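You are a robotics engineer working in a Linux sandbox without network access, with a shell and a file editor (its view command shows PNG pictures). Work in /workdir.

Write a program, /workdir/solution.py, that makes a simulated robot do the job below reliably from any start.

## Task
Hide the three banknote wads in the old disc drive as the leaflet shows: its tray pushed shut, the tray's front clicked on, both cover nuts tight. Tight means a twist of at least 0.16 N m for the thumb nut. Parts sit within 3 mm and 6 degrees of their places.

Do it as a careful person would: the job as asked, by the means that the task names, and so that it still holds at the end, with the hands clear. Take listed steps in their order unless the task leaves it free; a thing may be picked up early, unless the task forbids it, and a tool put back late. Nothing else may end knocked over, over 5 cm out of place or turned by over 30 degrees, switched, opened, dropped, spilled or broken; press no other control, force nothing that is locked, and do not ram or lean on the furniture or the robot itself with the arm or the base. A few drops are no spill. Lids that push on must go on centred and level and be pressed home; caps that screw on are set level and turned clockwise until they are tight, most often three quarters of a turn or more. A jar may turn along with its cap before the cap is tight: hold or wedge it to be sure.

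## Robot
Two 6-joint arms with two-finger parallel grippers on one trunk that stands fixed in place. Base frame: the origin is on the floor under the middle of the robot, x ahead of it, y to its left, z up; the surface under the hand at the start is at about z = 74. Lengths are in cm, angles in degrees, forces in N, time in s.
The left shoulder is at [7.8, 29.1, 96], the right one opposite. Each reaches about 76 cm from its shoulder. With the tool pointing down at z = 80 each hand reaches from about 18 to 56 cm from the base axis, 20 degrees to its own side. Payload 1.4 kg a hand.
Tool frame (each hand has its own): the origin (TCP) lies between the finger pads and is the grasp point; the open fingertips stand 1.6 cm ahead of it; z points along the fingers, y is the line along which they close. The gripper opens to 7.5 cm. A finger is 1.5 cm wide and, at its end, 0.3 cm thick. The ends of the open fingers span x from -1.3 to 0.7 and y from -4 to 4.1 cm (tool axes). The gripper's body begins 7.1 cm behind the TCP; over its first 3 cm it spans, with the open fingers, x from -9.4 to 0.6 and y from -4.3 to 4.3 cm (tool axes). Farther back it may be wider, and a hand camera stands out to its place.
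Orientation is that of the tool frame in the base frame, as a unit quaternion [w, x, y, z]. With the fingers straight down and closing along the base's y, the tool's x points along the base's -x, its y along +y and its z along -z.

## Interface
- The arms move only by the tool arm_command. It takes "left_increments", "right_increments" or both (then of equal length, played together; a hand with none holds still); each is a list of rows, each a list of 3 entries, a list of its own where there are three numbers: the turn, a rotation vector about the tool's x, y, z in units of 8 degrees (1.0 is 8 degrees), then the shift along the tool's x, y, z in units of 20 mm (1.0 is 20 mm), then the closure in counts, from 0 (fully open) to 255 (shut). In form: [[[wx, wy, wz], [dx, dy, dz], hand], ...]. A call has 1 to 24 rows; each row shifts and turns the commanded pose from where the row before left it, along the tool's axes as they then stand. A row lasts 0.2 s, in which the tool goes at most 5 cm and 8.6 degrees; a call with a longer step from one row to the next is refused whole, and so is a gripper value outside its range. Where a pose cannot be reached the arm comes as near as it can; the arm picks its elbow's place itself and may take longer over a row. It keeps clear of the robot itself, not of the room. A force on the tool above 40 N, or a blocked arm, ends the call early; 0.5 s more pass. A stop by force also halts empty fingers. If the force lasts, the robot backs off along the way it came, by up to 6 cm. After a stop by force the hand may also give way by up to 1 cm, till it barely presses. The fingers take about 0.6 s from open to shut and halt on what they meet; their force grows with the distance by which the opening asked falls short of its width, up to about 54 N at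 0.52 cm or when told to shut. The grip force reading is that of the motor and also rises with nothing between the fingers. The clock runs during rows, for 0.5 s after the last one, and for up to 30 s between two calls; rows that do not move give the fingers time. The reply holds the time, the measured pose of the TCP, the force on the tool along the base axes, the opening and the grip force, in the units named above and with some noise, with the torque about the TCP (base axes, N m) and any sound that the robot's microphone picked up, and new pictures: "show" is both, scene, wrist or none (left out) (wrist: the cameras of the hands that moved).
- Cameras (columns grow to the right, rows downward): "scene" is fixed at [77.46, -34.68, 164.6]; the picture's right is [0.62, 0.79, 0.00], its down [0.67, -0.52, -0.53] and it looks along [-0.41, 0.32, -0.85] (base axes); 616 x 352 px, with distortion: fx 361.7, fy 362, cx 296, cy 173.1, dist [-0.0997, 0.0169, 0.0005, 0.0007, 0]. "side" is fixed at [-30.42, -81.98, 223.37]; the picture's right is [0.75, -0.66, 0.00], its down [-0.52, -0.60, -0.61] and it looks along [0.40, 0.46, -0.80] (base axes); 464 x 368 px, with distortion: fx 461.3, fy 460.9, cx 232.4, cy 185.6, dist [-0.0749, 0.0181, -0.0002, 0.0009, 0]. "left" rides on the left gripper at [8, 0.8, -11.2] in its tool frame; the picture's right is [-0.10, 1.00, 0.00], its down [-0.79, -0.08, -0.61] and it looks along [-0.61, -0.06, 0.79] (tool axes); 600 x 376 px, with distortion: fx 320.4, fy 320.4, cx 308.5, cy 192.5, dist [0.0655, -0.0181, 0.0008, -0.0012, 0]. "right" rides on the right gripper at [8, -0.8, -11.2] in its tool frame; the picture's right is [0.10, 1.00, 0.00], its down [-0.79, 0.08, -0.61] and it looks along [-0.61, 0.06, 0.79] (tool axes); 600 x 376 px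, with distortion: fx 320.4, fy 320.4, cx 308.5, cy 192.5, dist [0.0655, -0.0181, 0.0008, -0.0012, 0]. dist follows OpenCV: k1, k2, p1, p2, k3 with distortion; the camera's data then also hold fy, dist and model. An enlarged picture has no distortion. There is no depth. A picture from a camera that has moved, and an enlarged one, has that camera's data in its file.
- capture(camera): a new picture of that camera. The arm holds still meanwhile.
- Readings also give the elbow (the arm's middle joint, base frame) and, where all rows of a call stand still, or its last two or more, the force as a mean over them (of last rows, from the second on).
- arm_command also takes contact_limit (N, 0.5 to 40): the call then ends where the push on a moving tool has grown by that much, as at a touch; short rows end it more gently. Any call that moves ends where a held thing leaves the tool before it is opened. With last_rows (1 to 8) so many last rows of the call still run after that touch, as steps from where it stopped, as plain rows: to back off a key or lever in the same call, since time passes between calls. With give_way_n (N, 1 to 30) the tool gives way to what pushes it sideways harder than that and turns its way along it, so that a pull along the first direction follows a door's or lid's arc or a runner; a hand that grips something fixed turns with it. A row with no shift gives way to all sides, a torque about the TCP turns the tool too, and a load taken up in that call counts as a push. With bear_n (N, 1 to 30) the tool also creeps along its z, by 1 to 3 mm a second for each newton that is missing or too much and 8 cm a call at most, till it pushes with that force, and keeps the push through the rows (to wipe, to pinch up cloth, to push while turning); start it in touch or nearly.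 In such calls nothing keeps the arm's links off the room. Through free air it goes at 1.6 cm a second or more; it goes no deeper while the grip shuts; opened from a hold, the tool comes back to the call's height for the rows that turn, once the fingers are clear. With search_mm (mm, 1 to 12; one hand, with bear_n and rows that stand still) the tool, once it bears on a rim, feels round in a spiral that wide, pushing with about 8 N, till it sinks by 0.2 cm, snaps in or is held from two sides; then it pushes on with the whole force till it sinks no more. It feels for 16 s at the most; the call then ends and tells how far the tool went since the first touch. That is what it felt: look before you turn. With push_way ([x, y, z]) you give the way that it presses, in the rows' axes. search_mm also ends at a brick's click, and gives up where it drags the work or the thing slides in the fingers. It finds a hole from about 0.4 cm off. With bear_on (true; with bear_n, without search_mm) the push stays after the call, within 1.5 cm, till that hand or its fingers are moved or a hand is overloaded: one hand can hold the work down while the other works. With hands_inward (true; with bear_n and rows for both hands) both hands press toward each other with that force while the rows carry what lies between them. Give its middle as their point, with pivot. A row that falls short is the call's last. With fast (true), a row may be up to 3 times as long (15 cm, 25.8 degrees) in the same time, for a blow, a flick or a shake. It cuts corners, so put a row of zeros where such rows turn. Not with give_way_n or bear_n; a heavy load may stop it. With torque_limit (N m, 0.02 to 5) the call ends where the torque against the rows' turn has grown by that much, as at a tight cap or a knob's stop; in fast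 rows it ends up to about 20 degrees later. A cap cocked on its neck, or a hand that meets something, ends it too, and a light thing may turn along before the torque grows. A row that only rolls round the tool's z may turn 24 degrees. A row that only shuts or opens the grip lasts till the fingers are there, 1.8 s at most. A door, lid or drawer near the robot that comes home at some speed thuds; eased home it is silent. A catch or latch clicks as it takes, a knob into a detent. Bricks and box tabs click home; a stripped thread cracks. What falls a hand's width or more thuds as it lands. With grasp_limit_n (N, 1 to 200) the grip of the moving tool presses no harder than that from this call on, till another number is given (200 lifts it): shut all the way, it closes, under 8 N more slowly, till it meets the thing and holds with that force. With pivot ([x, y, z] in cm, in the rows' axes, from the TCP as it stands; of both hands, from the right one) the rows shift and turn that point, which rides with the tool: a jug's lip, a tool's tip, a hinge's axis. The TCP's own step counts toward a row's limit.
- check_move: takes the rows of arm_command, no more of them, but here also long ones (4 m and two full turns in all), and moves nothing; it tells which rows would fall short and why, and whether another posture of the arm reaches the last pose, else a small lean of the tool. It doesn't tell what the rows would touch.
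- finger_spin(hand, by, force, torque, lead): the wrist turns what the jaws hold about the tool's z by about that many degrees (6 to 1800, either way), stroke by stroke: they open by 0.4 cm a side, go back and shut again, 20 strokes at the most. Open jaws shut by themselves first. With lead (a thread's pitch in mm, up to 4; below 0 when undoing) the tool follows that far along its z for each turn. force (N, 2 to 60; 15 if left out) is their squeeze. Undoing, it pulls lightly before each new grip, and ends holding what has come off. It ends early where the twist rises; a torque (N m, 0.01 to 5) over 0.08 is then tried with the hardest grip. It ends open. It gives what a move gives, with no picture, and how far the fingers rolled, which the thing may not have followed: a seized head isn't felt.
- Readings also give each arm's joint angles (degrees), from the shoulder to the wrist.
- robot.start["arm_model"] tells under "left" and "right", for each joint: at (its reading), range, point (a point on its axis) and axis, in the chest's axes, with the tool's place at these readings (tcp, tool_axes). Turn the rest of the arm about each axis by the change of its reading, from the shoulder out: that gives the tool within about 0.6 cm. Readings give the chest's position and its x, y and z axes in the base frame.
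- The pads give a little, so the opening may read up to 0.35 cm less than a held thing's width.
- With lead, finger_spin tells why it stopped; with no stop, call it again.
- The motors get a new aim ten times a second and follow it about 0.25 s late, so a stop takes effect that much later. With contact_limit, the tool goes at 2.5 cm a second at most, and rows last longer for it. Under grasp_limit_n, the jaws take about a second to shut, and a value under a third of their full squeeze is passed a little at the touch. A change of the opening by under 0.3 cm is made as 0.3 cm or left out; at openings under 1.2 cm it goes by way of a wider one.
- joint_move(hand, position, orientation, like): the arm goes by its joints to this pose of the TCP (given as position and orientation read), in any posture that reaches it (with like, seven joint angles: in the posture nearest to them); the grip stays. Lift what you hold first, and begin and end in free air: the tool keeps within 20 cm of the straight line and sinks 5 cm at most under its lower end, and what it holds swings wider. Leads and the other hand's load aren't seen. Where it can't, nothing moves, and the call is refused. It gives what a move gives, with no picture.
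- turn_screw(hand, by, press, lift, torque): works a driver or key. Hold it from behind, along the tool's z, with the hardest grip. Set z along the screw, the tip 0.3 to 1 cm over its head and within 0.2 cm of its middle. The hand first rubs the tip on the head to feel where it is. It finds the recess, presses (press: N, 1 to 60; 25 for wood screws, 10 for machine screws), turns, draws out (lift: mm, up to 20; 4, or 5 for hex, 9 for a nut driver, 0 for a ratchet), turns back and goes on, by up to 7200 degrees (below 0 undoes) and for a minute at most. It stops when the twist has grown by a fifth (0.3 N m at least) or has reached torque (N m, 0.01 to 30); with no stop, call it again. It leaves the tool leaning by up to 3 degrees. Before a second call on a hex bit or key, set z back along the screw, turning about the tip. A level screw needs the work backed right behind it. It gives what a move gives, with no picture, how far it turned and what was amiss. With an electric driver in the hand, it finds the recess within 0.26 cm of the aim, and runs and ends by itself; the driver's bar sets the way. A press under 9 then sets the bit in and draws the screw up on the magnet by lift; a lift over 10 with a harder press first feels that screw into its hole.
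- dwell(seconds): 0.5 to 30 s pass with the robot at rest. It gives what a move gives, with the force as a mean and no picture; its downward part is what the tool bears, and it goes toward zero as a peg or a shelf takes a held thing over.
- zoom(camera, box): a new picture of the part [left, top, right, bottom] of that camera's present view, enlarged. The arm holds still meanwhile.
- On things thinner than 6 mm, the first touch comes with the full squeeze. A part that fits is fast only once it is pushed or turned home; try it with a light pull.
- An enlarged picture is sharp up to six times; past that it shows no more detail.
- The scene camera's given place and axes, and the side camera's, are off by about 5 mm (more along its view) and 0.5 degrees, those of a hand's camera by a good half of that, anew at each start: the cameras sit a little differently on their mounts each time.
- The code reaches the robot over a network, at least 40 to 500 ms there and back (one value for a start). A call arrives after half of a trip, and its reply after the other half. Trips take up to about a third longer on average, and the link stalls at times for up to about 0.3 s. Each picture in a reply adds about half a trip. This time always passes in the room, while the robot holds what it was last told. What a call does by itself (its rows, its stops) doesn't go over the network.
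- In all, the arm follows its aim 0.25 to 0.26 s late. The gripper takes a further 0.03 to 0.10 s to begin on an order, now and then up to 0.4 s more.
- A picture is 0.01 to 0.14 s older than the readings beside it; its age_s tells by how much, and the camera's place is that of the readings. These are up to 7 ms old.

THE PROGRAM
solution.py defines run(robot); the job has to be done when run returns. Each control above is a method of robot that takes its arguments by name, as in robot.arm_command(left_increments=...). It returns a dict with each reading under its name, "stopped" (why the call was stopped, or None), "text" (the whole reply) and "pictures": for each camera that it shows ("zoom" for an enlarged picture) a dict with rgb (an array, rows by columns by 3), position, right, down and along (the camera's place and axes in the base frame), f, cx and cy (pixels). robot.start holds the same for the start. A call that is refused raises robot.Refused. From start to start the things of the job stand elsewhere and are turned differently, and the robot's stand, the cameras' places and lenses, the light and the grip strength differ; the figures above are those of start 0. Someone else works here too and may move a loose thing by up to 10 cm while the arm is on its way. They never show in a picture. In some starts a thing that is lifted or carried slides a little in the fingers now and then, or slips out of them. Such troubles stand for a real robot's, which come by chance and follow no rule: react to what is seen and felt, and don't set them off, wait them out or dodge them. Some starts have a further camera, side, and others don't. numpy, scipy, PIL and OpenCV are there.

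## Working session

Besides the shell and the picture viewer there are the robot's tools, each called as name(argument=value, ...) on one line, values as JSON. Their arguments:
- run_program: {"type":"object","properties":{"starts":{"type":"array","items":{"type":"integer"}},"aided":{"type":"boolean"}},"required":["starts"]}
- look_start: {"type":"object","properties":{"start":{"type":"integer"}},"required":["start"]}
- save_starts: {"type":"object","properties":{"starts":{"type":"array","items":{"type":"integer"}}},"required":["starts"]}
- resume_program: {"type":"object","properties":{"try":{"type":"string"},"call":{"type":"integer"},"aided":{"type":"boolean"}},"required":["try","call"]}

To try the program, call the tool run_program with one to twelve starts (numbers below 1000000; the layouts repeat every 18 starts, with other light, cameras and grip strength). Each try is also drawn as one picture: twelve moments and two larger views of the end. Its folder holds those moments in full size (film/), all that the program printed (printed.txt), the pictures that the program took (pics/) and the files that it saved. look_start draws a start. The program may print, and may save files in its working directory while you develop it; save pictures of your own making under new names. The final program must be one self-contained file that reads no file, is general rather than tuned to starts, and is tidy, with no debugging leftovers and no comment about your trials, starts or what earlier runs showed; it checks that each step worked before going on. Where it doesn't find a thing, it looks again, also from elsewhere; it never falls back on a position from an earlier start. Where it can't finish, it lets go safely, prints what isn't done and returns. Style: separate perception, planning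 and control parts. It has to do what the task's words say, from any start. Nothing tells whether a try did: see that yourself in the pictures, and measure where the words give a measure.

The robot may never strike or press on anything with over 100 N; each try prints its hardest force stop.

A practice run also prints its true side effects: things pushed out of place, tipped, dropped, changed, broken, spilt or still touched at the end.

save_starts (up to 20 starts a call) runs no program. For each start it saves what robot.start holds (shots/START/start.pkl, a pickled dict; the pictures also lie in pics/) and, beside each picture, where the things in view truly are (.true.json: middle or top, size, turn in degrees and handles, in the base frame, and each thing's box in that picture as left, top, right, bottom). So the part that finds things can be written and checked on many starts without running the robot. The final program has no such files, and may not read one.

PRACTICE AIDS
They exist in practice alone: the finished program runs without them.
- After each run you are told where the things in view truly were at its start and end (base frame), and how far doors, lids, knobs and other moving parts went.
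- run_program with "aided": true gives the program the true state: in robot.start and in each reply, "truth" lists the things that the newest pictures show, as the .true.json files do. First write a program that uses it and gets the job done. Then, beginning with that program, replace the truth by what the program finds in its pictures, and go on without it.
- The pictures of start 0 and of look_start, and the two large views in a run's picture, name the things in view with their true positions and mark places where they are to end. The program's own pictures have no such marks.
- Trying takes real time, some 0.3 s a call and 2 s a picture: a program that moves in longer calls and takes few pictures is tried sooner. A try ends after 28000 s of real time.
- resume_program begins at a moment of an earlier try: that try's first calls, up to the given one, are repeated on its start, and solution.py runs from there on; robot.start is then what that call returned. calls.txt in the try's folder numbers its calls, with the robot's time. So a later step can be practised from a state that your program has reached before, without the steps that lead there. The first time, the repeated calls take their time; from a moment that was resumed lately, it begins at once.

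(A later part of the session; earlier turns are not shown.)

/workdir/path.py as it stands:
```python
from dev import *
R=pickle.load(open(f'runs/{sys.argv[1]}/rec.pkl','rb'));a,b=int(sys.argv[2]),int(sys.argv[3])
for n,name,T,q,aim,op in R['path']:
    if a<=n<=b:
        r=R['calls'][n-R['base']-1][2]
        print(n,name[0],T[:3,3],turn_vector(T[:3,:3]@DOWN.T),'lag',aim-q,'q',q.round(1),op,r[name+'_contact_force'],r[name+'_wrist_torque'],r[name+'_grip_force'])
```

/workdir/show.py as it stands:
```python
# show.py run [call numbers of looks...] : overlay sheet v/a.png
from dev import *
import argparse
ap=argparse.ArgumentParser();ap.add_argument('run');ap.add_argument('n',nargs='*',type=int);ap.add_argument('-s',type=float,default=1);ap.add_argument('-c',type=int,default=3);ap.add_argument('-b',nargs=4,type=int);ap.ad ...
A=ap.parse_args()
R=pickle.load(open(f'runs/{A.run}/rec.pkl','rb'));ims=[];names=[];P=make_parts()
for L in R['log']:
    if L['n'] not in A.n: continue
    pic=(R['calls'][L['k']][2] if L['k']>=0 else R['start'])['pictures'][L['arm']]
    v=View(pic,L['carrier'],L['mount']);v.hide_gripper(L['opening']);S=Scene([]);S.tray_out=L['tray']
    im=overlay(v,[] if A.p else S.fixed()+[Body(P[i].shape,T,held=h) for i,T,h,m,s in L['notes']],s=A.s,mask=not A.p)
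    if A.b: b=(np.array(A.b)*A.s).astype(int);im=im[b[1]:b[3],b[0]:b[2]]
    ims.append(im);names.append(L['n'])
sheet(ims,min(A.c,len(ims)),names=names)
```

run_program(starts=[49,36,38,39,41,48])

```text
start 49: the program ran to its end; ended at 1447 s after 873 calls; force stops 0; side effects: none; picture: runs/031_start49/film.png
truly, at the start (base frame, cm): green banknote wad middle [38.7, 35.1, 75.3], turned 30.0 degrees; green banknote wad middle [38.8, 23.1, 75.3], turned -10.0 degrees; dummy circuit card middle [57.3, -30.5, 76.1], turned -90.0 degrees; slim banknote wad middle [42.3, -30.0, 75.8], turned -90.0 degrees; drive cover middle [55.3, 28.1, 76.1], turned -90.0 degrees; tray front middle [39.2, 3.0, 75.6], turned 180.0 degrees; thumb nut middle [39.3, -10.5, 75.5], turned -90.0 degrees; thumb nut middle [37.8, -18.1, 75.5], turned 55.0 degrees; old drive tray middle [53.3, -12.8, 78.0], slid to 12.5 (shut 0.0, open 12.5); blue parts board middle [49.8, 0.0, 74.8], turned -90.0 degrees; old disc drive middle [53.3, 3.0, 77.3], turned -90.0 degrees
truly, at the end (base frame, cm): green banknote wad middle [53.4, 5.7, 75.6], turned -91.0 degrees; green banknote wad middle [53.3, -1.4, 75.6], turned -90.0 degrees; dummy circuit card middle [53.4, 2.4, 76.9], turned -91.0 degrees; slim banknote wad middle [53.3, 0.0, 78.1], turned -91.0 degrees; drive cover middle [53.4, 3.2, 79.1], turned -90.0 degrees; tray front middle [53.3, -7.7, 78.3], turned -91.0 degrees; thumb nut middle [48.2, 11.7, 79.9], turned 104.0 degrees; thumb nut middle [58.6, 11.7, 79.9], turned 80.0 degrees
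truly, parts that move: old drive tray slides from 0 (shut) to 125 (open) mm: 125 at the start, -0 to 125 on the way, 0 at the end
350 snap
873 end 873 cpu 85

start 36: the program ran to its end; ended at 1570 s after 757 calls; force stops 0; side effects: none; picture: runs/031_start36/film.png
truly, at the start (base frame, cm): green banknote wad middle [30.6, 33.5, 75.3], turned -90.0 degrees; green banknote wad middle [30.6, 24.5, 75.3], turned -90.0 degrees; dummy circuit card middle [47.3, -30.5, 76.1], turned -90.0 degrees; slim banknote wad middle [32.3, -30.0, 75.8], turned -90.0 degrees; drive cover middle [45.3, 28.1, 76.1], turned -90.0 degrees; tray front middle [28.8, 4.8, 75.4], turned 13.0 degrees; thumb nut middle [29.3, -10.5, 75.5], turned -90.0 degrees; thumb nut middle [30.8, -17.9, 75.5], turned 38.0 degrees; old drive tray middle [43.3, -12.8, 78.0], slid to 12.5 (shut 0.0, open 12.5); blue parts board middle [39.8, 0.0, 74.8], turned -90.0 degrees; old disc drive middle [43.3, 3.0, 77.3], turned -90.0 degrees; disc drive leaflet middle [70.6, 3.2, 87.3], turned -91.0 degrees
truly, at the end (base frame, cm): green banknote wad middle [43.3, 5.6, 75.6], turned -90.0 degrees; green banknote wad middle [43.2, -1.3, 75.6], turned -90.0 degrees; dummy circuit card middle [43.3, 2.4, 76.9], turned -91.0 degrees; slim banknote wad middle [43.3, -0.1, 78.1], turned -90.0 degrees; drive cover middle [43.4, 3.1, 79.1], turned -90.0 degrees; tray front middle [43.2, -7.7, 78.3], turned -90.0 degrees; thumb nut middle [38.2, 11.8, 79.9], turned 71.0 degrees; thumb nut middle [48.6, 11.7, 79.9], turned 108.0 degrees
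truly, parts that move: old drive tray slides from 0 (shut) to 125 (open) mm: 125 at the start, -0 to 125 on the way, 0 at the end
304 snap
757 end 757 cpu 81

start 38: the program ran to its end; ended at 1444 s after 853 calls; force stops 0; side effects: none; picture: runs/031_start38/film.png
truly, at the start (base frame, cm): green banknote wad middle [36.3, 25.0, 75.3], turned -73.0 degrees; green banknote wad middle [34.2, 15.5, 75.3], turned 95.0 degrees; dummy circuit card middle [52.3, -40.5, 76.1], turned -90.0 degrees; slim banknote wad middle [37.3, -40.0, 75.8], turned -90.0 degrees; drive cover middle [50.3, 18.1, 76.1], turned -90.0 degrees; tray front middle [34.2, -7.0, 75.6], turned -180.0 degrees; thumb nut middle [34.3, -20.5, 75.5], turned -90.0 degrees; thumb nut middle [34.3, -26.5, 75.5], turned -90.0 degrees; old drive tray middle [48.3, -22.8, 78.0], slid to 12.5 (shut 0.0, open 12.5); blue parts board middle [44.8, -10.0, 74.8], turned -90.0 degrees; old disc drive middle [48.3, -7.0, 77.3], turned -90.0 degrees; disc drive leaflet middle [71.8, -13.1, 87.3], turned -91.0 degrees
truly, at the end (base frame, cm): green banknote wad middle [48.3, -4.5, 75.6], turned -90.0 degrees; green banknote wad middle [48.3, -11.4, 75.6], turned -89.0 degrees; dummy circuit card middle [48.3, -7.5, 76.9], turned -90.0 degrees; slim banknote wad middle [48.3, -10.1, 78.1], turned -90.0 degrees; drive cover middle [48.3, -6.8, 79.1], turned -90.0 degrees; tray front middle [48.2, -17.7, 78.3], turned -91.0 degrees; thumb nut middle [43.1, 1.7, 79.9], turned 101.0 degrees; thumb nut middle [53.5, 1.7, 79.9], turned 8.0 degrees; old drive tray middle [48.3, -10.3, 78.0], slid to 0.0 (shut 0.0, open 12.5); blue parts board middle [44.8, -10.0, 74.8], turned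 -90.0 degrees
truly, parts that move: old drive tray slides from 0 (shut) to 125 (open) mm: 125 at the start, -0 to 125 on the way, 0 at the end
354 snap
853 end 853 cpu 89

start 39: the program ran to its end; ended at 1265 s after 769 calls; force stops 0; side effects: none; picture: runs/031_start39/film.png
truly, at the start (base frame, cm): green banknote wad middle [36.4, 35.1, 75.3], turned -104.0 degrees; green banknote wad middle [37.0, 24.3, 75.3], turned 171.0 degrees; dummy circuit card middle [52.3, -30.5, 76.1], turned -90.0 degrees; slim banknote wad middle [37.3, -30.0, 75.8], turned -90.0 degrees; drive cover middle [50.3, 28.1, 76.1], turned -90.0 degrees; tray front middle [34.2, 3.0, 75.6], turned 180.0 degrees; thumb nut middle [34.3, -10.5, 75.5], turned -90.0 degrees; thumb nut middle [35.0, -17.3, 75.5], turned 96.0 degrees; old drive tray middle [48.3, -12.8, 78.0], slid to 12.5 (shut 0.0, open 12.5); blue parts board middle [44.8, 0.0, 74.8], turned -90.0 degrees; old disc drive middle [48.3, 3.0, 77.3], turned -90.0 degrees
truly, at the end (base frame, cm): green banknote wad middle [48.3, -1.3, 75.6], turned -91.0 degrees; dummy circuit card middle [48.4, 2.5, 76.9], turned -91.0 degrees; slim banknote wad middle [48.3, -0.1, 78.1], turned -90.0 degrees; drive cover middle [48.4, 3.2, 79.1], turned -90.0 degrees; tray front middle [48.3, -7.7, 78.3], turned -91.0 degrees; thumb nut middle [43.2, 11.7, 79.9], turned 21.0 degrees; thumb nut middle [53.6, 11.7, 79.9], turned 128.0 degrees
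truly, parts that move: old drive tray slides from 0 (shut) to 125 (open) mm: 125 at the start, -0 to 125 on the way, 0 at the end
264 snap
548 Starting over: stopped in row 7 (left hand): the held thing left the tool; the commanded pose is now the measured one
769 end 769 cpu 83

start 41: the program ran to its end; ended at 877 s after 464 calls; force stops 0; side effects: none; picture: runs/031_start41/film.png
truly, at the start (base frame, cm): green banknote wad middle [40.3, 25.4, 75.3], turned -81.0 degrees; green banknote wad middle [41.5, 12.6, 75.3], turned 144.0 degrees; dummy circuit card middle [57.3, -40.5, 76.1], turned -90.0 degrees; slim banknote wad middle [42.3, -40.0, 75.8], turned -90.0 degrees; drive cover middle [55.3, 18.1, 76.1], turned -90.0 degrees; tray front middle [39.2, -7.0, 75.6], turned 180.0 degrees; thumb nut middle [41.0, -22.5, 75.5], turned 96.0 degrees; thumb nut middle [39.3, -26.5, 75.5], turned -90.0 degrees; old disc drive middle [53.3, -7.0, 77.3], turned -90.0 degrees; blue parts board middle [49.8, -10.0, 74.8], turned -90.0 degrees; old drive tray middle [53.3, -22.8, 78.0], slid to 12.5 (shut 0.0, open 12.5)
truly, at the end (base frame, cm): green banknote wad middle [53.2, -4.3, 75.6], turned -90.0 degrees; green banknote wad middle [53.3, -11.3, 75.6], turned -90.0 degrees; dummy circuit card middle [53.3, -7.6, 76.9], turned -90.0 degrees; slim banknote wad middle [53.3, -10.0, 78.1], turned -90.0 degrees; drive cover middle [55.3, 18.1, 76.1], turned -90.0 degrees; tray front middle [52.8, -19.7, 75.4], turned 84.0 degrees; thumb nut middle [41.0, -22.5, 75.5], turned 96.0 degrees; thumb nut middle [39.3, -26.5, 75.5], turned -90.0 degrees
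truly, parts that move: old drive tray slides from 0 (shut) to 125 (open) mm: 125 at the start, -0 to 125 on the way, 0 at the end
107 Starting over: stopped in row 1 (left hand): the held thing left the tool; the commanded pose is now the measured one
324 Starting over: stopped in row 4 (right hand): the held thing left the tool; the commanded pose is now the measured one
463 Stopped: no hand can bring the tray front to its place. Not done: tray front clicked on; cover on; first nut tight; second nut tight
464 end 464 cpu 122

start 48: the program ran to its end; ended at 1460 s after 861 calls; force stops 0; side effects: none; picture: runs/031_start48/film.png
truly, at the start (base frame, cm): green banknote wad middle [28.7, 23.5, 75.3], turned 135.0 degrees; green banknote wad middle [30.6, 14.5, 75.3], turned -90.0 degrees; dummy circuit card middle [47.3, -40.5, 76.1], turned -90.0 degrees; slim banknote wad middle [32.3, -40.0, 75.8], turned -90.0 degrees; drive cover middle [45.3, 18.1, 76.1], turned -90.0 degrees; tray front middle [29.2, -7.0, 75.6], turned -180.0 degrees; thumb nut middle [29.3, -20.5, 75.5], turned -90.0 degrees; thumb nut middle [29.3, -26.5, 75.5], turned -90.0 degrees; old drive tray middle [43.3, -22.8, 78.0], slid to 12.5 (shut 0.0, open 12.5); blue parts board middle [39.8, -10.0, 74.8], turned -90.0 degrees; old disc drive middle [43.3, -7.0, 77.3], turned -90.0 degrees; disc drive leaflet middle [70.6, -10.8, 87.3], turned -86.0 degrees
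truly, at the end (base frame, cm): green banknote wad middle [43.3, -4.4, 75.6], turned -90.0 degrees; green banknote wad middle [43.3, -11.4, 75.6], turned -91.0 degrees; dummy circuit card middle [43.3, -7.6, 76.9], turned -90.0 degrees; slim banknote wad middle [43.3, -10.1, 78.1], turned -90.0 degrees; drive cover middle [43.4, -6.9, 79.1], turned -90.0 degrees; tray front middle [43.3, -17.7, 78.3], turned -90.0 degrees; thumb nut middle [38.2, 1.7, 79.9], turned -52.0 degrees; thumb nut middle [48.6, 1.7, 79.9], turned 27.0 degrees; old drive tray middle [43.3, -10.3, 78.0], slid to 0.0 (shut 0.0, open 12.5); blue parts board middle [39.8, -10.0, 74.8], turned -90.0 degrees
truly, parts that move: old drive tray slides from 0 (shut) to 125 (open) mm: 125 at the start, -0 to 125 on the way, 0 at the end
315 snap
861 end 861 cpu 82
```

```bash
cd /workdir && awk '$1>=300 || /=====/' runs/031_start41/log.txt | cut -c1-230 | tail -130
```

```text
 324          STOPPED stopped in row 4 (right hand): the held thing left the tool; the commanded pose is now the measured one
Starting over: stopped in row 4 (right hand): the held thing left the tool; the commanded pose is now the measured one
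 324  regroup 
 327    look right 0.72 [-0.05  0.07  0.01  0.01 -0.02  0.08] card:0.79/30 wad:0.77/99 cover:0.84/22
===== 6 tray front clicked on call 327 cpu 69
 327  click_on tray front
 327    set_on_pins tray front
 327      fetch tray front
 327        recover tray front
 327          view_from [[-16.29 -14.81   0.  ] [-16.29  11.19   0.  ] [ -7.62 -14.81   0.  ] [ -7.62  11.19   0.  ]] [-21.61  -1.81  24.14] None
 330            look right 0.79 [-0.12  0.06  0.04  0.05  0.19  0.1 ] card:0.60/13 wad:0.94/67 cover:0.93/56 nut:0.79/24 nut:0.80/27
 330          view_from  -> View (3) 
 330          find (View) tray front Scene (-11.96 -1.81) (14 21) 5.50 -> True (0) ('[-14.37 -0.03 0.76 y176.6 t0.0]', array([ 0.07, -0.37], dtype=float32))
 330        is_upright tray front
 330          inspect tray front
 330            view_from .. [-28.09   0.79  17.94]
 333              look left 0.76 [ 0.03  0.03 -0.03  0.06 -0.04  0.14] card:0.31/21 wad:0.88/43 front:0.86/123[-14.41 0.03 0.77 y176.5 t0.0] cover:0.90/42 nut:0.74/22 nut:0.68/16
 333            view_from  -> View (3) 
 333            view_from .. [-0.69 -0.78 17.95]
 337              look right 0.82 [-0.03 -0.09  0.01 -0.17 -0.   -0.12] card:0.76/23 front:0.68/79[-14.39 0.01 0.76 y176.5 t0.0] cover:0.91/32
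 337            view_from  -> View (4) 
 337        is_upright  -> True (7) 
 337        transfer tray front -> (<right p0 h-90 w1.21> [-3.00 -33.00 0.76 y-30.0 t0.0] False) (0) 
 337        pick tray front <right p0 h-90 w1.21>
 339          look right 0.79 [ 0.01 -0.06 -0.05 -0.13  0.03 -0.08] card:0.78/18 wad:0.77/47 front:0.89/42[-14.35 -0.02 0.77 y176.4 t0.0] cover:0.13/1
 341          look right 0.82 [ 0.    0.01 -0.02  0.   -0.03  0.07] card:0.78/10 wad:0.78/23 front:0.90/47[-14.37 -0.02 0.77 y176.4 t0.0]
 343          settle [-14.37 -0.02 4.11 y86.4 t180.0] 0.15 -> None (1) [-0.02 -0.07  0.03 -0.3   0.14 -0.13]
 345          look right 0.80 [ 0.04 -0.14 -0.01 -0.17  0.02 -0.14] card:0.48/4 wad:0.68/7 front:0.85/48[-14.37 -0.01 0.79 y176.4 t0.1]
 347          settle [-14.37 -0.01 2.32 y86.4 t179.9] 0.09 2.00 -> None (2) [-0.03  0.01 -0.07 -0.15  0.11  0.02]
 348          shut 25 -> None (1) (1.15, 21.9)
 350          look right 0.81 [ 0.01  0.08  0.03  0.16 -0.05  0.06] card:0.86/23 wad:0.82/29 front*:0.84/35[-14.28 0.08 3.08 y176.1 t0.7]
 350        pick  -> True (13) 
 350        set_down tray front [-3.00 -33.00 0.76 y-30.0 t0.0]
 353          look right 0.80 [ 0.    0.04  0.    0.09 -0.02  0.06] front*:0.85/35[-3.06 -33.13 2.50 y-30.1 t0.3]
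 354          settle [-3.00 -33.04 3.16 y-119.7 t179.7] 0.15 7.18 3 -> None (1) [ 0.01 -0.14 -0.18  0.21 -0.25 -0.19]
 361          lower [-3.00 -33.04 2.21 y-119.7 t179.7] 0 0.50 -> 0.48 (7) [-0.02  0.06 -0.48 -0.01  0.12 -0.07]
 361          release tray front
 365          look right 0.79 [ 0.06  0.1   0.14  0.11 -0.13  0.03] front:0.65/46[-2.89 -33.08 0.86 y-29.3 t0.7]
 365        is_upright tray front
 365        is_upright  -> True (0) 
 365        transfer tray front -> (<right p15 h90 w1.21> [0.00 -10.66 3.44 y-90.0 t0.0] True) (0) 
 365        pick tray front <right p15 h90 w1.21>
 369          look right 0.67 [-0.01 -0.05  0.15  0.03 -0.12  0.06] wad:0.00/4 card:0.01/9 front:0.57/44[-2.83 -33.05 0.91 y-29.2 t0.7] nut:0.64/19 nut:0.69/20
 371          look right 0.71 [ 0.01 -0.05  0.02 -0.05 -0.06  0.07] front:0.67/50[-2.80 -32.99 0.98 y-29.2 t0.8] nut:0.58/21 nut:0.59/25
 373          settle [-2.95 -33.25 4.43 y60.8 t164.3] 0.15 -> None (1) [-0.02  0.11  0.01  0.01  0.25  0.09]
 375          look right 0.71 [ 0.01 -0.02  0.02  0.   -0.05 -0.01] front:0.69/52[-2.77 -32.97 1.00 y-29.1 t0.8] nut:0.69/20 nut:0.61/25
 377          settle [-2.93 -33.23 2.65 y60.9 t164.2] 0.09 2.00 -> None (2) [ 0.07  0.   -0.04  0.11 -0.07  0.1 ]
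 378          shut 25 -> None (1) (1.11, 23.8)
 380          look right 0.71 [-0.03  0.02 -0.    0.04  0.08  0.09] front*:0.83/52[-2.71 -32.33 3.11 y-30.1 t7.0] nut:0.60/21 nut:0.60/25
 380        pick  -> True (15) 
 380      fetch  -> [0.00 -10.66 3.44 y-90.0 t0.0] (53) 
 380      insert tray front [0.00 -10.66 3.79 y-90.0 t0.0] 0.15
 380        line_up tray front [0.00 -10.66 3.79 y-90.0 t0.0] [[ 0.   -0.4   2.3 ] [ 0.   -0.25  0.8 ] [ 0.    0.    0.75]]
 383          look right 0.67 [ 0.35 -0.49 -0.08 -0.48 -0.54 -0.81] card:0.53/11 wad:0.75/98 front*:0.84/37[0.47 -11.28 7.28 y-90.6 t1.0]
 385          settle [-0.75 -11.19 8.18 y0.9 t171.0] 0.15 7.18 3 -> None (2) [-0.07  0.1   0.07 -0.17 -0.08  0.2 ]
 386          look right 0.71 [ 0.05  0.09 -0.07  0.21  0.    0.12] card:0.66/11 wad:0.78/98 front*:0.85/37[0.13 -11.00 5.93 y-90.1 t0.3]
 388          settle [-0.75 -11.04 6.69 y0.9 t171.0] 0.15 7.18 3 -> None (2) [-0.   -0.13 -0.06 -0.09  0.17  0.  ]
 389          look right 0.75 [ 0.05  0.05 -0.01  0.1  -0.03  0.15] card:0.57/9 wad:0.81/98 front*:0.82/36[0.06 -10.78 4.63 y-89.9 t0.2]
 389          settle [-0.75 -10.80 6.63 y0.9 t171.0] 0.15 7.18 3 -> None (0) [-0.05  0.12 -0.09 -0.02  0.24 -0.09]
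 390          look right 0.77 [ 0.04 -0.03  0.01  0.03 -0.03 -0.01] card:0.59/9 wad:0.81/99 front*:0.83/36[0.10 -10.76 4.65 y-89.8 t0.1]
 400          settle [-0.75 -10.80 6.63 y0.9 t171.0] 0.06 7.18 -> None (10) [-0.08 -0.05 -0.01  0.05 -0.15 -0.17]
 401          look right 0.75 [ 0.07 -0.06  0.01 -0.01 -0.07 -0.08] card:0.54/9 wad:0.82/99 front*:0.75/38[-0.07 -10.71 4.16 y-89.9 t0.5]
 407          settle [-0.75 -10.80 6.62 y0.8 t170.9] 0.06 7.18 -> None (6) [ 0.01  0.05  0.02  0.12 -0.28  0.15]
 408          look right 0.75 [-0.06  0.11 -0.02  0.09  0.14  0.17] card:0.49/9 wad:0.82/99 front*:0.75/39[-0.09 -10.66 4.34 y-90.0 t0.4]
 410          settle [-0.74 -10.79 6.62 y0.8 t170.9] 0.06 7.18 -> None (2) [ 0.03  0.05  0.11 -0.11  0.02  0.04]
 422        lower [-0.74 -10.79 5.77 y0.8 t170.9] 7.18 -> 0.30 (12) [ 0.01 -0.05 -0.3   0.12 -0.43 -0.09]
 423        line_up tray front [-0.04 -10.62 3.79 y-90.0 t0.0] [[0.   0.   0.75]]
 424          look right 0.77 [ 0.06 -0.09 -0.01 -0.1  -0.06 -0.1 ] card:0.49/10 wad:0.83/99 front*:0.74/39[-0.08 -10.62 4.55 y-89.8 t0.5]
 424          settle [-0.78 -10.75 6.61 y0.8 t170.9] 0.15 7.18 3 -> None (0) [ 0.03 -0.01 -0.02  0.14 -0.45 -0.19]
 425          look right 0.77 [ 0.01 -0.04 -0.02 -0.04  0.05 -0.02] card:0.48/10 wad:0.82/99 front*:0.74/39[-0.12 -10.62 4.48 y-89.8 t0.5]
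 426          settle [-0.77 -10.75 6.61 y0.8 t171.0] 0.06 7.18 -> None (1) [ 0.01 -0.03  0.04  0.13 -0.34  0.07]
 427          look right 0.76 [-0.   -0.    0.    0.03  0.04 -0.  ] card:0.50/10 wad:0.81/99 front*:0.75/38[-0.05 -10.59 4.52 y-89.9 t0.3]
 434        lower [-0.76 -10.75 5.75 y0.8 t171.0] 7.18 -> 0.16 (7) [-0.02 -0.02 -0.16  0.13  0.31  0.06]
 434      insert  -> True (54) 
 434      release tray front
 438      look right 0.69 [-0.03  0.07 -0.03  0.07  0.11  0.04] card:0.63/14 wad:0.78/99 front:0.33/46[0.01 -10.34 3.84 y-90.1 t0.5] cover:0.37/3
 438      find (View) tray front Scene [  0.04 -10.66] 12 5.50 -> False (0) ('[0.04 -10.66 3.85 y-90.2 t0.3]', array([ 0.07, -0.37], dtype=float32))
 438    set_on_pins tray front
 438      fetch tray front
 438        recover tray front
 438          view_from [[ -4.29 -23.66   0.  ] [ -4.29   2.34   0.  ] [  4.38 -23.66   0.  ] [  4.38   2.34   0.  ]] [ -9.61 -10.66  24.14] None
 441            look right 0.79 [ 0.06 -0.18 -0.06 -0.34 -0.06 -0.15] card:0.53/12 wad:0.80/68 cover:0.81/18
 441          view_from  -> View (3) 
 441          find (View) tray front Scene (0.04 -10.66) (14 21) 5.50 -> False (0) ('[0.04 -10.66 3.85 y-90.2 t0.3]', array([ 0.07, -0.37], dtype=float32))
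 441          view_from [[ -5.62 -27.66   0.  ] [ -5.62   6.34   0.  ] [  5.71 -27.66   0.  ] [  5.71   6.34   0.  ]] [-12.58 -10.66  31.57] None
 443            look right 0.81 [-0.1   0.14 -0.05  0.19  0.24  0.24] card:0.56/14 wad:0.88/70 cover:0.76/14
 443          view_from  -> View (2) 
 443          find (View) tray front Scene (0.04 -10.66) (14 21) 5.50 -> False (0) ('[0.04 -10.66 3.85 y-90.2 t0.3]', array([ 0.07, -0.37], dtype=float32))
 443          view_from [[-18.67 -17.     0.  ] [-18.67  17.     0.  ] [ -7.33 -17.     0.  ] [ -7.33  17.     0.  ]] [-25.63   0.    31.57] None
 445            look right 0.72 [-0.11  0.04  0.02  0.02  0.17  0.01] card:0.55/25 wad:0.94/54 cover:0.93/53 nut:0.70/18 nut:0.73/19
 445          view_from  -> View (2) 
 445          find (View) tray front Scene (-13 0) (14 21) 5.50 -> False (0) ('[0.04 -10.66 3.85 y-90.2 t0.3]', array([ 0.07, -0.37], dtype=float32))
 445          view_from [[-18.67   7.     0.  ] [-18.67  41.     0.  ] [ -7.33   7.     0.  ] [ -7.33  41.     0.  ]] [-25.63  24.    31.57] None
 448            look left 0.74 [-0.02 -0.03  0.1  -0.19 -0.13  0.1 ] card:0.44/14 wad:0.93/49 cover:0.94/100
 448          view_from  -> View (3) 
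 448          find (View) tray front Scene (-13 24) (14 21) 5.50 -> False (0) ('[0.04 -10.66 3.85 y-90.2 t0.3]', array([ 0.07, -0.37], dtype=float32))
 448          view_from [[-18.67 -43.     0.  ] [-18.67  -9.     0.  ] [ -7.33 -43.     0.  ] [ -7.33  -9.     0.  ]] [-25.63 -26.    31.57] None
 451            look right 0.71 [-0.02  0.05  0.01  0.13  0.04  0.07] card:0.67/16 wad:0.90/40 cover:0.66/8 nut:0.82/16 nut:0.76/17
 451          view_from  -> View (3) 
 451          find (View) tray front Scene (-13 -26) (14 21) 5.50 -> False (0) ('[0.04 -10.66 3.85 y-90.2 t0.3]', array([ 0.07, -0.37], dtype=float32))
 451          view_from [[ -3.67 -17.     0.  ] [ -3.67  17.     0.  ] [  7.67 -17.     0.  ] [  7.67  17.     0.  ]] [-10.63   0.    31.57] None
 451          view_from [[ -3.67 -17.     0.  ] [ -3.67  17.     0.  ] [  7.67 -17.     0.  ] [  7.67  17.     0.  ]] [-17.5    0.    27.85] None
 453            look right 0.76 [ 0.02 -0.2  -0.1  -0.24  0.13 -0.32] card:0.60/42 wad:0.93/76 cover:0.93/98
 453          view_from  -> View (2) 
 453          find (View) tray front Scene (2 0) (14 21) 5.50 -> False (0) ('[0.04 -10.66 3.85 y-90.2 t0.3]', array([ 0.07, -0.37], dtype=float32))
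 453          view_from [[-3.67  7.    0.  ] [-3.67 41.    0.  ] [ 7.67  7.    0.  ] [ 7.67 41.    0.  ]] [-10.63  24.    31.57] None
 456            look left 0.85 [-0.02  0.13  0.14  0.   -0.08  0.24] card:0.29/8 cover:0.95/130
 456          view_from  -> View (3) 
 456          find (View) tray front Scene (2 24) (14 21) 5.50 -> False (0) ('[0.04 -10.66 3.85 y-90.2 t0.3]', array([ 0.07, -0.37], dtype=float32))
 456          view_from [[ -3.67 -43.     0.  ] [ -3.67  -9.     0.  ] [  7.67 -43.     0.  ] [  7.67  -9.     0.  ]] [-10.63 -26.    31.57] None
 456          view_from [[ -3.67 -43.     0.  ] [ -3.67  -9.     0.  ] [  7.67 -43.     0.  ] [  7.67  -9.     0.  ]] [-17.5  -26.    27.85] None
 459            look right 0.62 [-0.01  0.14 -0.    0.19  0.04  0.23] card:0.05/1 wad:0.77/73
 459          view_from  -> View (3) 
 459          find (View) tray front Scene (2 -26) (14 21) 5.50 -> False (0) ('[0.04 -10.66 3.85 y-90.2 t0.3]', array([ 0.07, -0.37], dtype=float32))
 459          find (View View View View View View) tray front Scene (-3.50 -3) (20 42) 5.50 -> True (0) ('[5.91 1.34 3.76 y-0.3 t0.0]', array([ 0.07, -0.37], dtype=float32))
 459        is_upright tray front
 459          inspect tray front
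 459            view_from .. [-7.84  1.41 20.94]
 461              look right 0.74 [ 0.16 -0.26 -0.01 -0.36 -0.25 -0.23] card:0.61/12 wad:0.96/60 front:0.47/62[6.04 1.31 3.76 y-0.1 t0.0] cover:0.50/2
 461            view_from  -> View (2) 
 461            view_from .. [19.77 -2.88 20.94]
 461            view_from .. [-10.88  -2.74  17.85]
 463              look right 0.72 [-0.08  0.3   0.01  0.25  0.06  0.39] card:0.52/10 wad:0.94/80 front:0.54/78[6.01 -2.81 3.73 y-0.2 t0.0]
 463            view_from  -> View (2) 
 463            view_from .. [22.86 -2.71 17.81]
 463        is_upright  -> True (4) 
 463        transfer tray front -> (None None True) (0) 
Stopped: no hand can bring the tray front to its place. Not done: tray front clicked on; cover on; first nut tight; second nut tight
 463  clear_hands 
end 464 cpu 122
```

View /workdir/runs/031_start41/film.png

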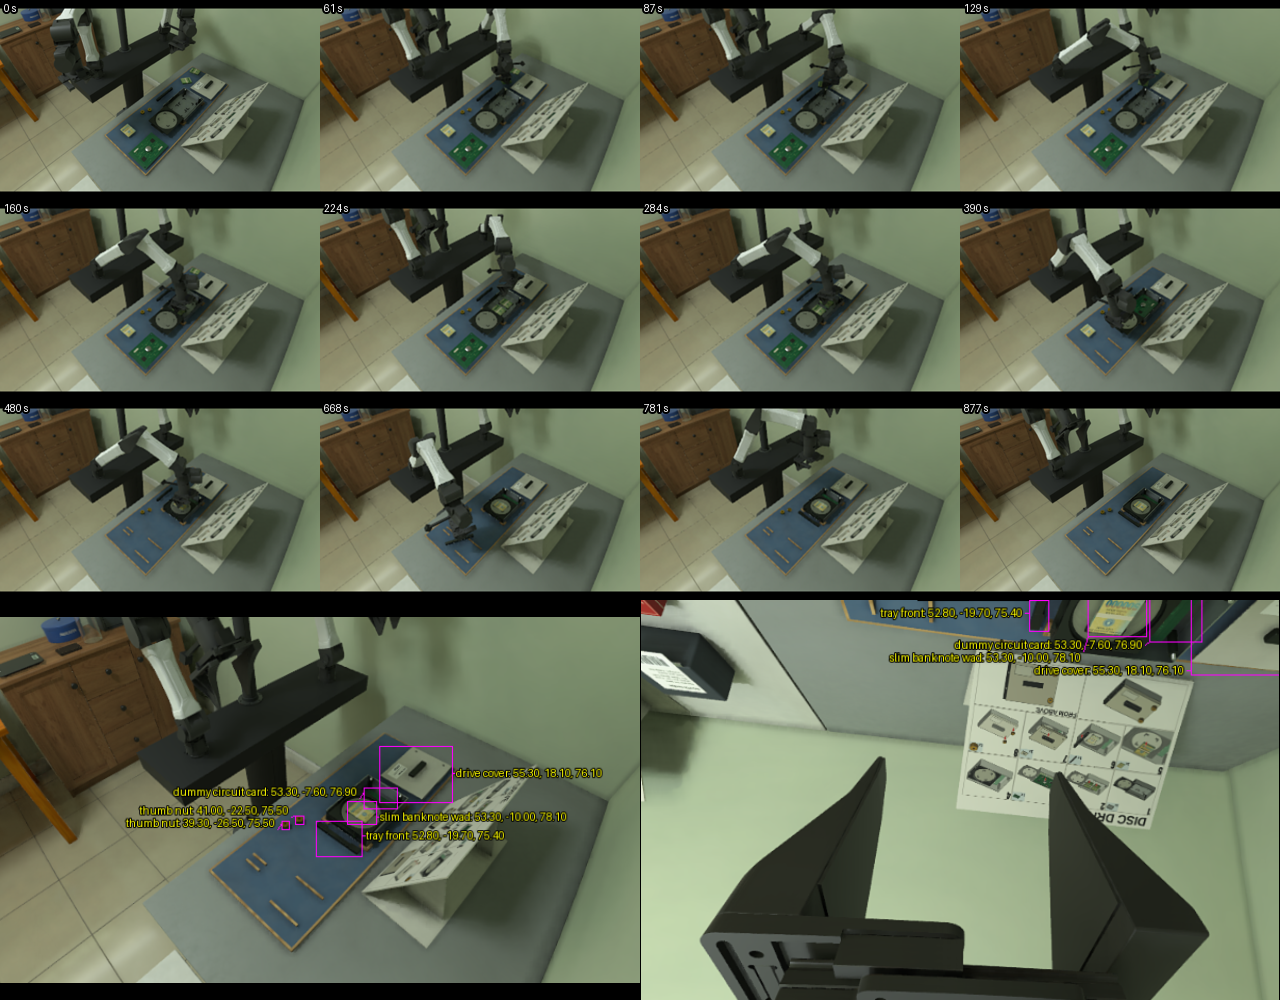

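```bash
cd /workdir && OMP_NUM_THREADS=1 python3 show.py 031_start41 353 365 375 380 401 427 438 441 443 -c 3 -s 1; OMP_NUM_THREADS=1 python3 path.py 031_start41 420 438
```

```text
420 r [ -0.74 -10.79   6.07] [ 1.32 -8.68  0.81] lag [-0.15  0.98  0.   -0.44  0.79 -0.2 ] q [13.3 61.8 48.9 65.3 89.8 13.2] 1.11 [1.1, 0.8, 2.6] [0.01, -0.09, 0.05] 23.8
421 r [ -0.76 -10.74   6.07] [ 1.32 -8.68  0.79] lag [-0.08  0.96 -0.06 -0.46  0.48 -0.04] q [13.4 61.8 48.9 65.3 89.8 13.3] 1.11 [-3.8, -0.5, 0.0] [0.02, -0.02, -0.05] 23.9
422 r [ -0.75 -10.74   6.07] [ 1.32 -8.56  0.82] lag [-0.17  0.74  0.36 -0.82  0.74 -0.22] q [13.3 61.9 48.5 65.6 89.8 13.2] 1.11 [-3.4, -0.2, 1.7] [0.02, -0.08, -0.02] 23.8
423 r [ -0.88 -10.6    6.62] [ 1.27 -8.19  1.01] lag [ 0.26 -1.3  -0.73 -0.06 -0.11 -0.07] q [13.7 61.9 47.3 67.2 89.7 13.2] 1.11 [-2.4, -0.8, -1.5] [-0.01, -0.01, 0.02] 24.3
424 r [ -0.86 -10.66   6.64] [ 1.39 -8.43  0.97] lag [ 0.28 -0.51 -1.26  0.53 -0.01 -0.01] q [13.6 61.5 48.  66.6 89.6 13.2] 1.11 [3.4, 0.8, -0.4] [0.04, 0.01, 0.0] 24.1
425 r [ -0.84 -10.72   6.57] [ 1.31 -8.5   0.92] lag [ 0.22 -0.34 -1.2   0.53 -0.02 -0.03] q [13.6 61.5 48.3 66.4 89.6 13.2] 1.11 [4.1, 0.3, -1.0] [0.04, 0.04, 0.0] 24.1
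426 r [ -0.78 -10.72   6.57] [ 1.29 -8.58  0.61] lag [ 0.11 -1.18 -0.2  -0.4  -0.05  0.17] q [13.6 61.5 48.1 66.4 89.7 13.5] 1.11 [-1.7, -0.1, -1.3] [-0.03, 0.0, 0.0] 23.9
427 r [ -0.76 -10.72   6.59] [ 1.29 -8.7   0.71] lag [ 0.12 -0.66 -0.44 -0.08 -0.07  0.14] q [13.6 61.4 48.3 66.2 89.7 13.4] 1.11 [0.6, 0.3, -1.1] [-0.02, -0.01, -0.05] 23.4
428 r [ -0.87 -10.89   5.96] [ 1.42 -8.54  0.58] lag [ 0.23  0.83 -1.44  0.79 -0.06  0.  ] q [13.4 61.4 49.8 64.8 89.5 13.3] 1.11 [-3.4, -1.1, 0.9] [0.0, -0.06, 0.02] 24.1
429 r [ -0.83 -10.77   6.  ] [ 1.18 -8.91  0.66] lag [ 0.28  0.29 -0.78 -0.33 -0.26  0.01] q [13.7 61.2 50.1 64.4 89.9 13.4] 1.11 [3.6, -0.2, 1.4] [0.04, -0.05, 0.02] 23.7
430 r [ -0.81 -10.82   5.94] [ 1.38 -9.02  0.61] lag [ 0.18  1.05 -0.74 -0.3  -0.42 -0.17] q [13.5 61.  50.6 63.9 89.6 13.4] 1.11 [5.5, 0.2, 4.2] [-0.05, -0.17, -0.01] 24.0
431 r [ -0.85 -10.71   5.95] [ 1.38 -9.03  0.8 ] lag [ 0.24  0.88 -0.59 -0.71 -0.71  0.1 ] q [13.7 61.  50.7 63.9 89.7 13.3] 1.11 [-1.5, -1.0, 1.5] [-0.01, -0.1, -0.1] 24.1
432 r [ -0.71 -10.71   5.92] [ 1.31 -9.24  0.67] lag [-0.01  0.65 -0.32 -0.81 -0.19  0.02] q [13.6 61.2 50.4 63.8 89.8 13.4] 1.11 [5.2, 1.2, 4.0] [0.0, -0.1, -0.01] 23.6
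433 r [ -0.74 -10.72   5.9 ] [ 1.29 -9.12  0.72] lag [-0.08  0.72 -0.2  -0.26 -0.25 -0.26] q [13.5 61.2 50.3 64.  89.8 13.4] 1.11 [-2.6, -0.7, 1.3] [0.0, -0.06, 0.0] 23.6
434 r [ -0.74 -10.74   5.92] [ 1.3  -9.22  0.61] lag [-0.09  0.96 -0.57  0.04 -0.2  -0.25] q [13.5 61.1 50.6 63.7 89.8 13.5] 1.11 [0.0, -0.2, 0.5] [0.01, -0.03, -0.02] 23.5
435 r [ -0.7  -10.74   5.91] [ 1.32 -9.21  0.63] lag [ 0.11 -0.41 -0.12 -0.22 -0.04 -0.03] q [13.6 61.2 50.3 63.9 89.8 13.5] 1.11 [0.3, 0.1, -0.5] [0.0, -0.03, 0.02] 23.4
436 r [ -0.69 -10.79   5.91] [ 1.32 -9.21  0.49] lag [ 0.16 -0.41 -0.12 -0.22 -0.04 -0.1 ] q [13.5 61.2 50.3 63.9 89.8 13.5] 2.04 [1.6, 0.1, 0.4] [-0.01, -0.01, 0.0] 0.1
437 r [ -0.57 -10.76   9.04] [ 1.32 -9.56  0.62] lag [ 0.12 -1.01 -0.9   0.44 -0.07  0.01] q [13.5 59.8 45.8 69.4 89.9 13.4] 2.04 [-3.6, 0.1, -1.1] [0.01, -0.04, 0.03] 0.2
438 r [ -0.54 -10.77   9.05] [ 1.31 -9.69  0.61] lag [ 0.15 -0.56 -0.76  0.42 -0.09 -0.02] q [13.5 59.8 45.9 69.3 89.9 13.4] 2.04 [6.1, 1.1, -0.8] [0.0, 0.05, 0.0] 0.0
```

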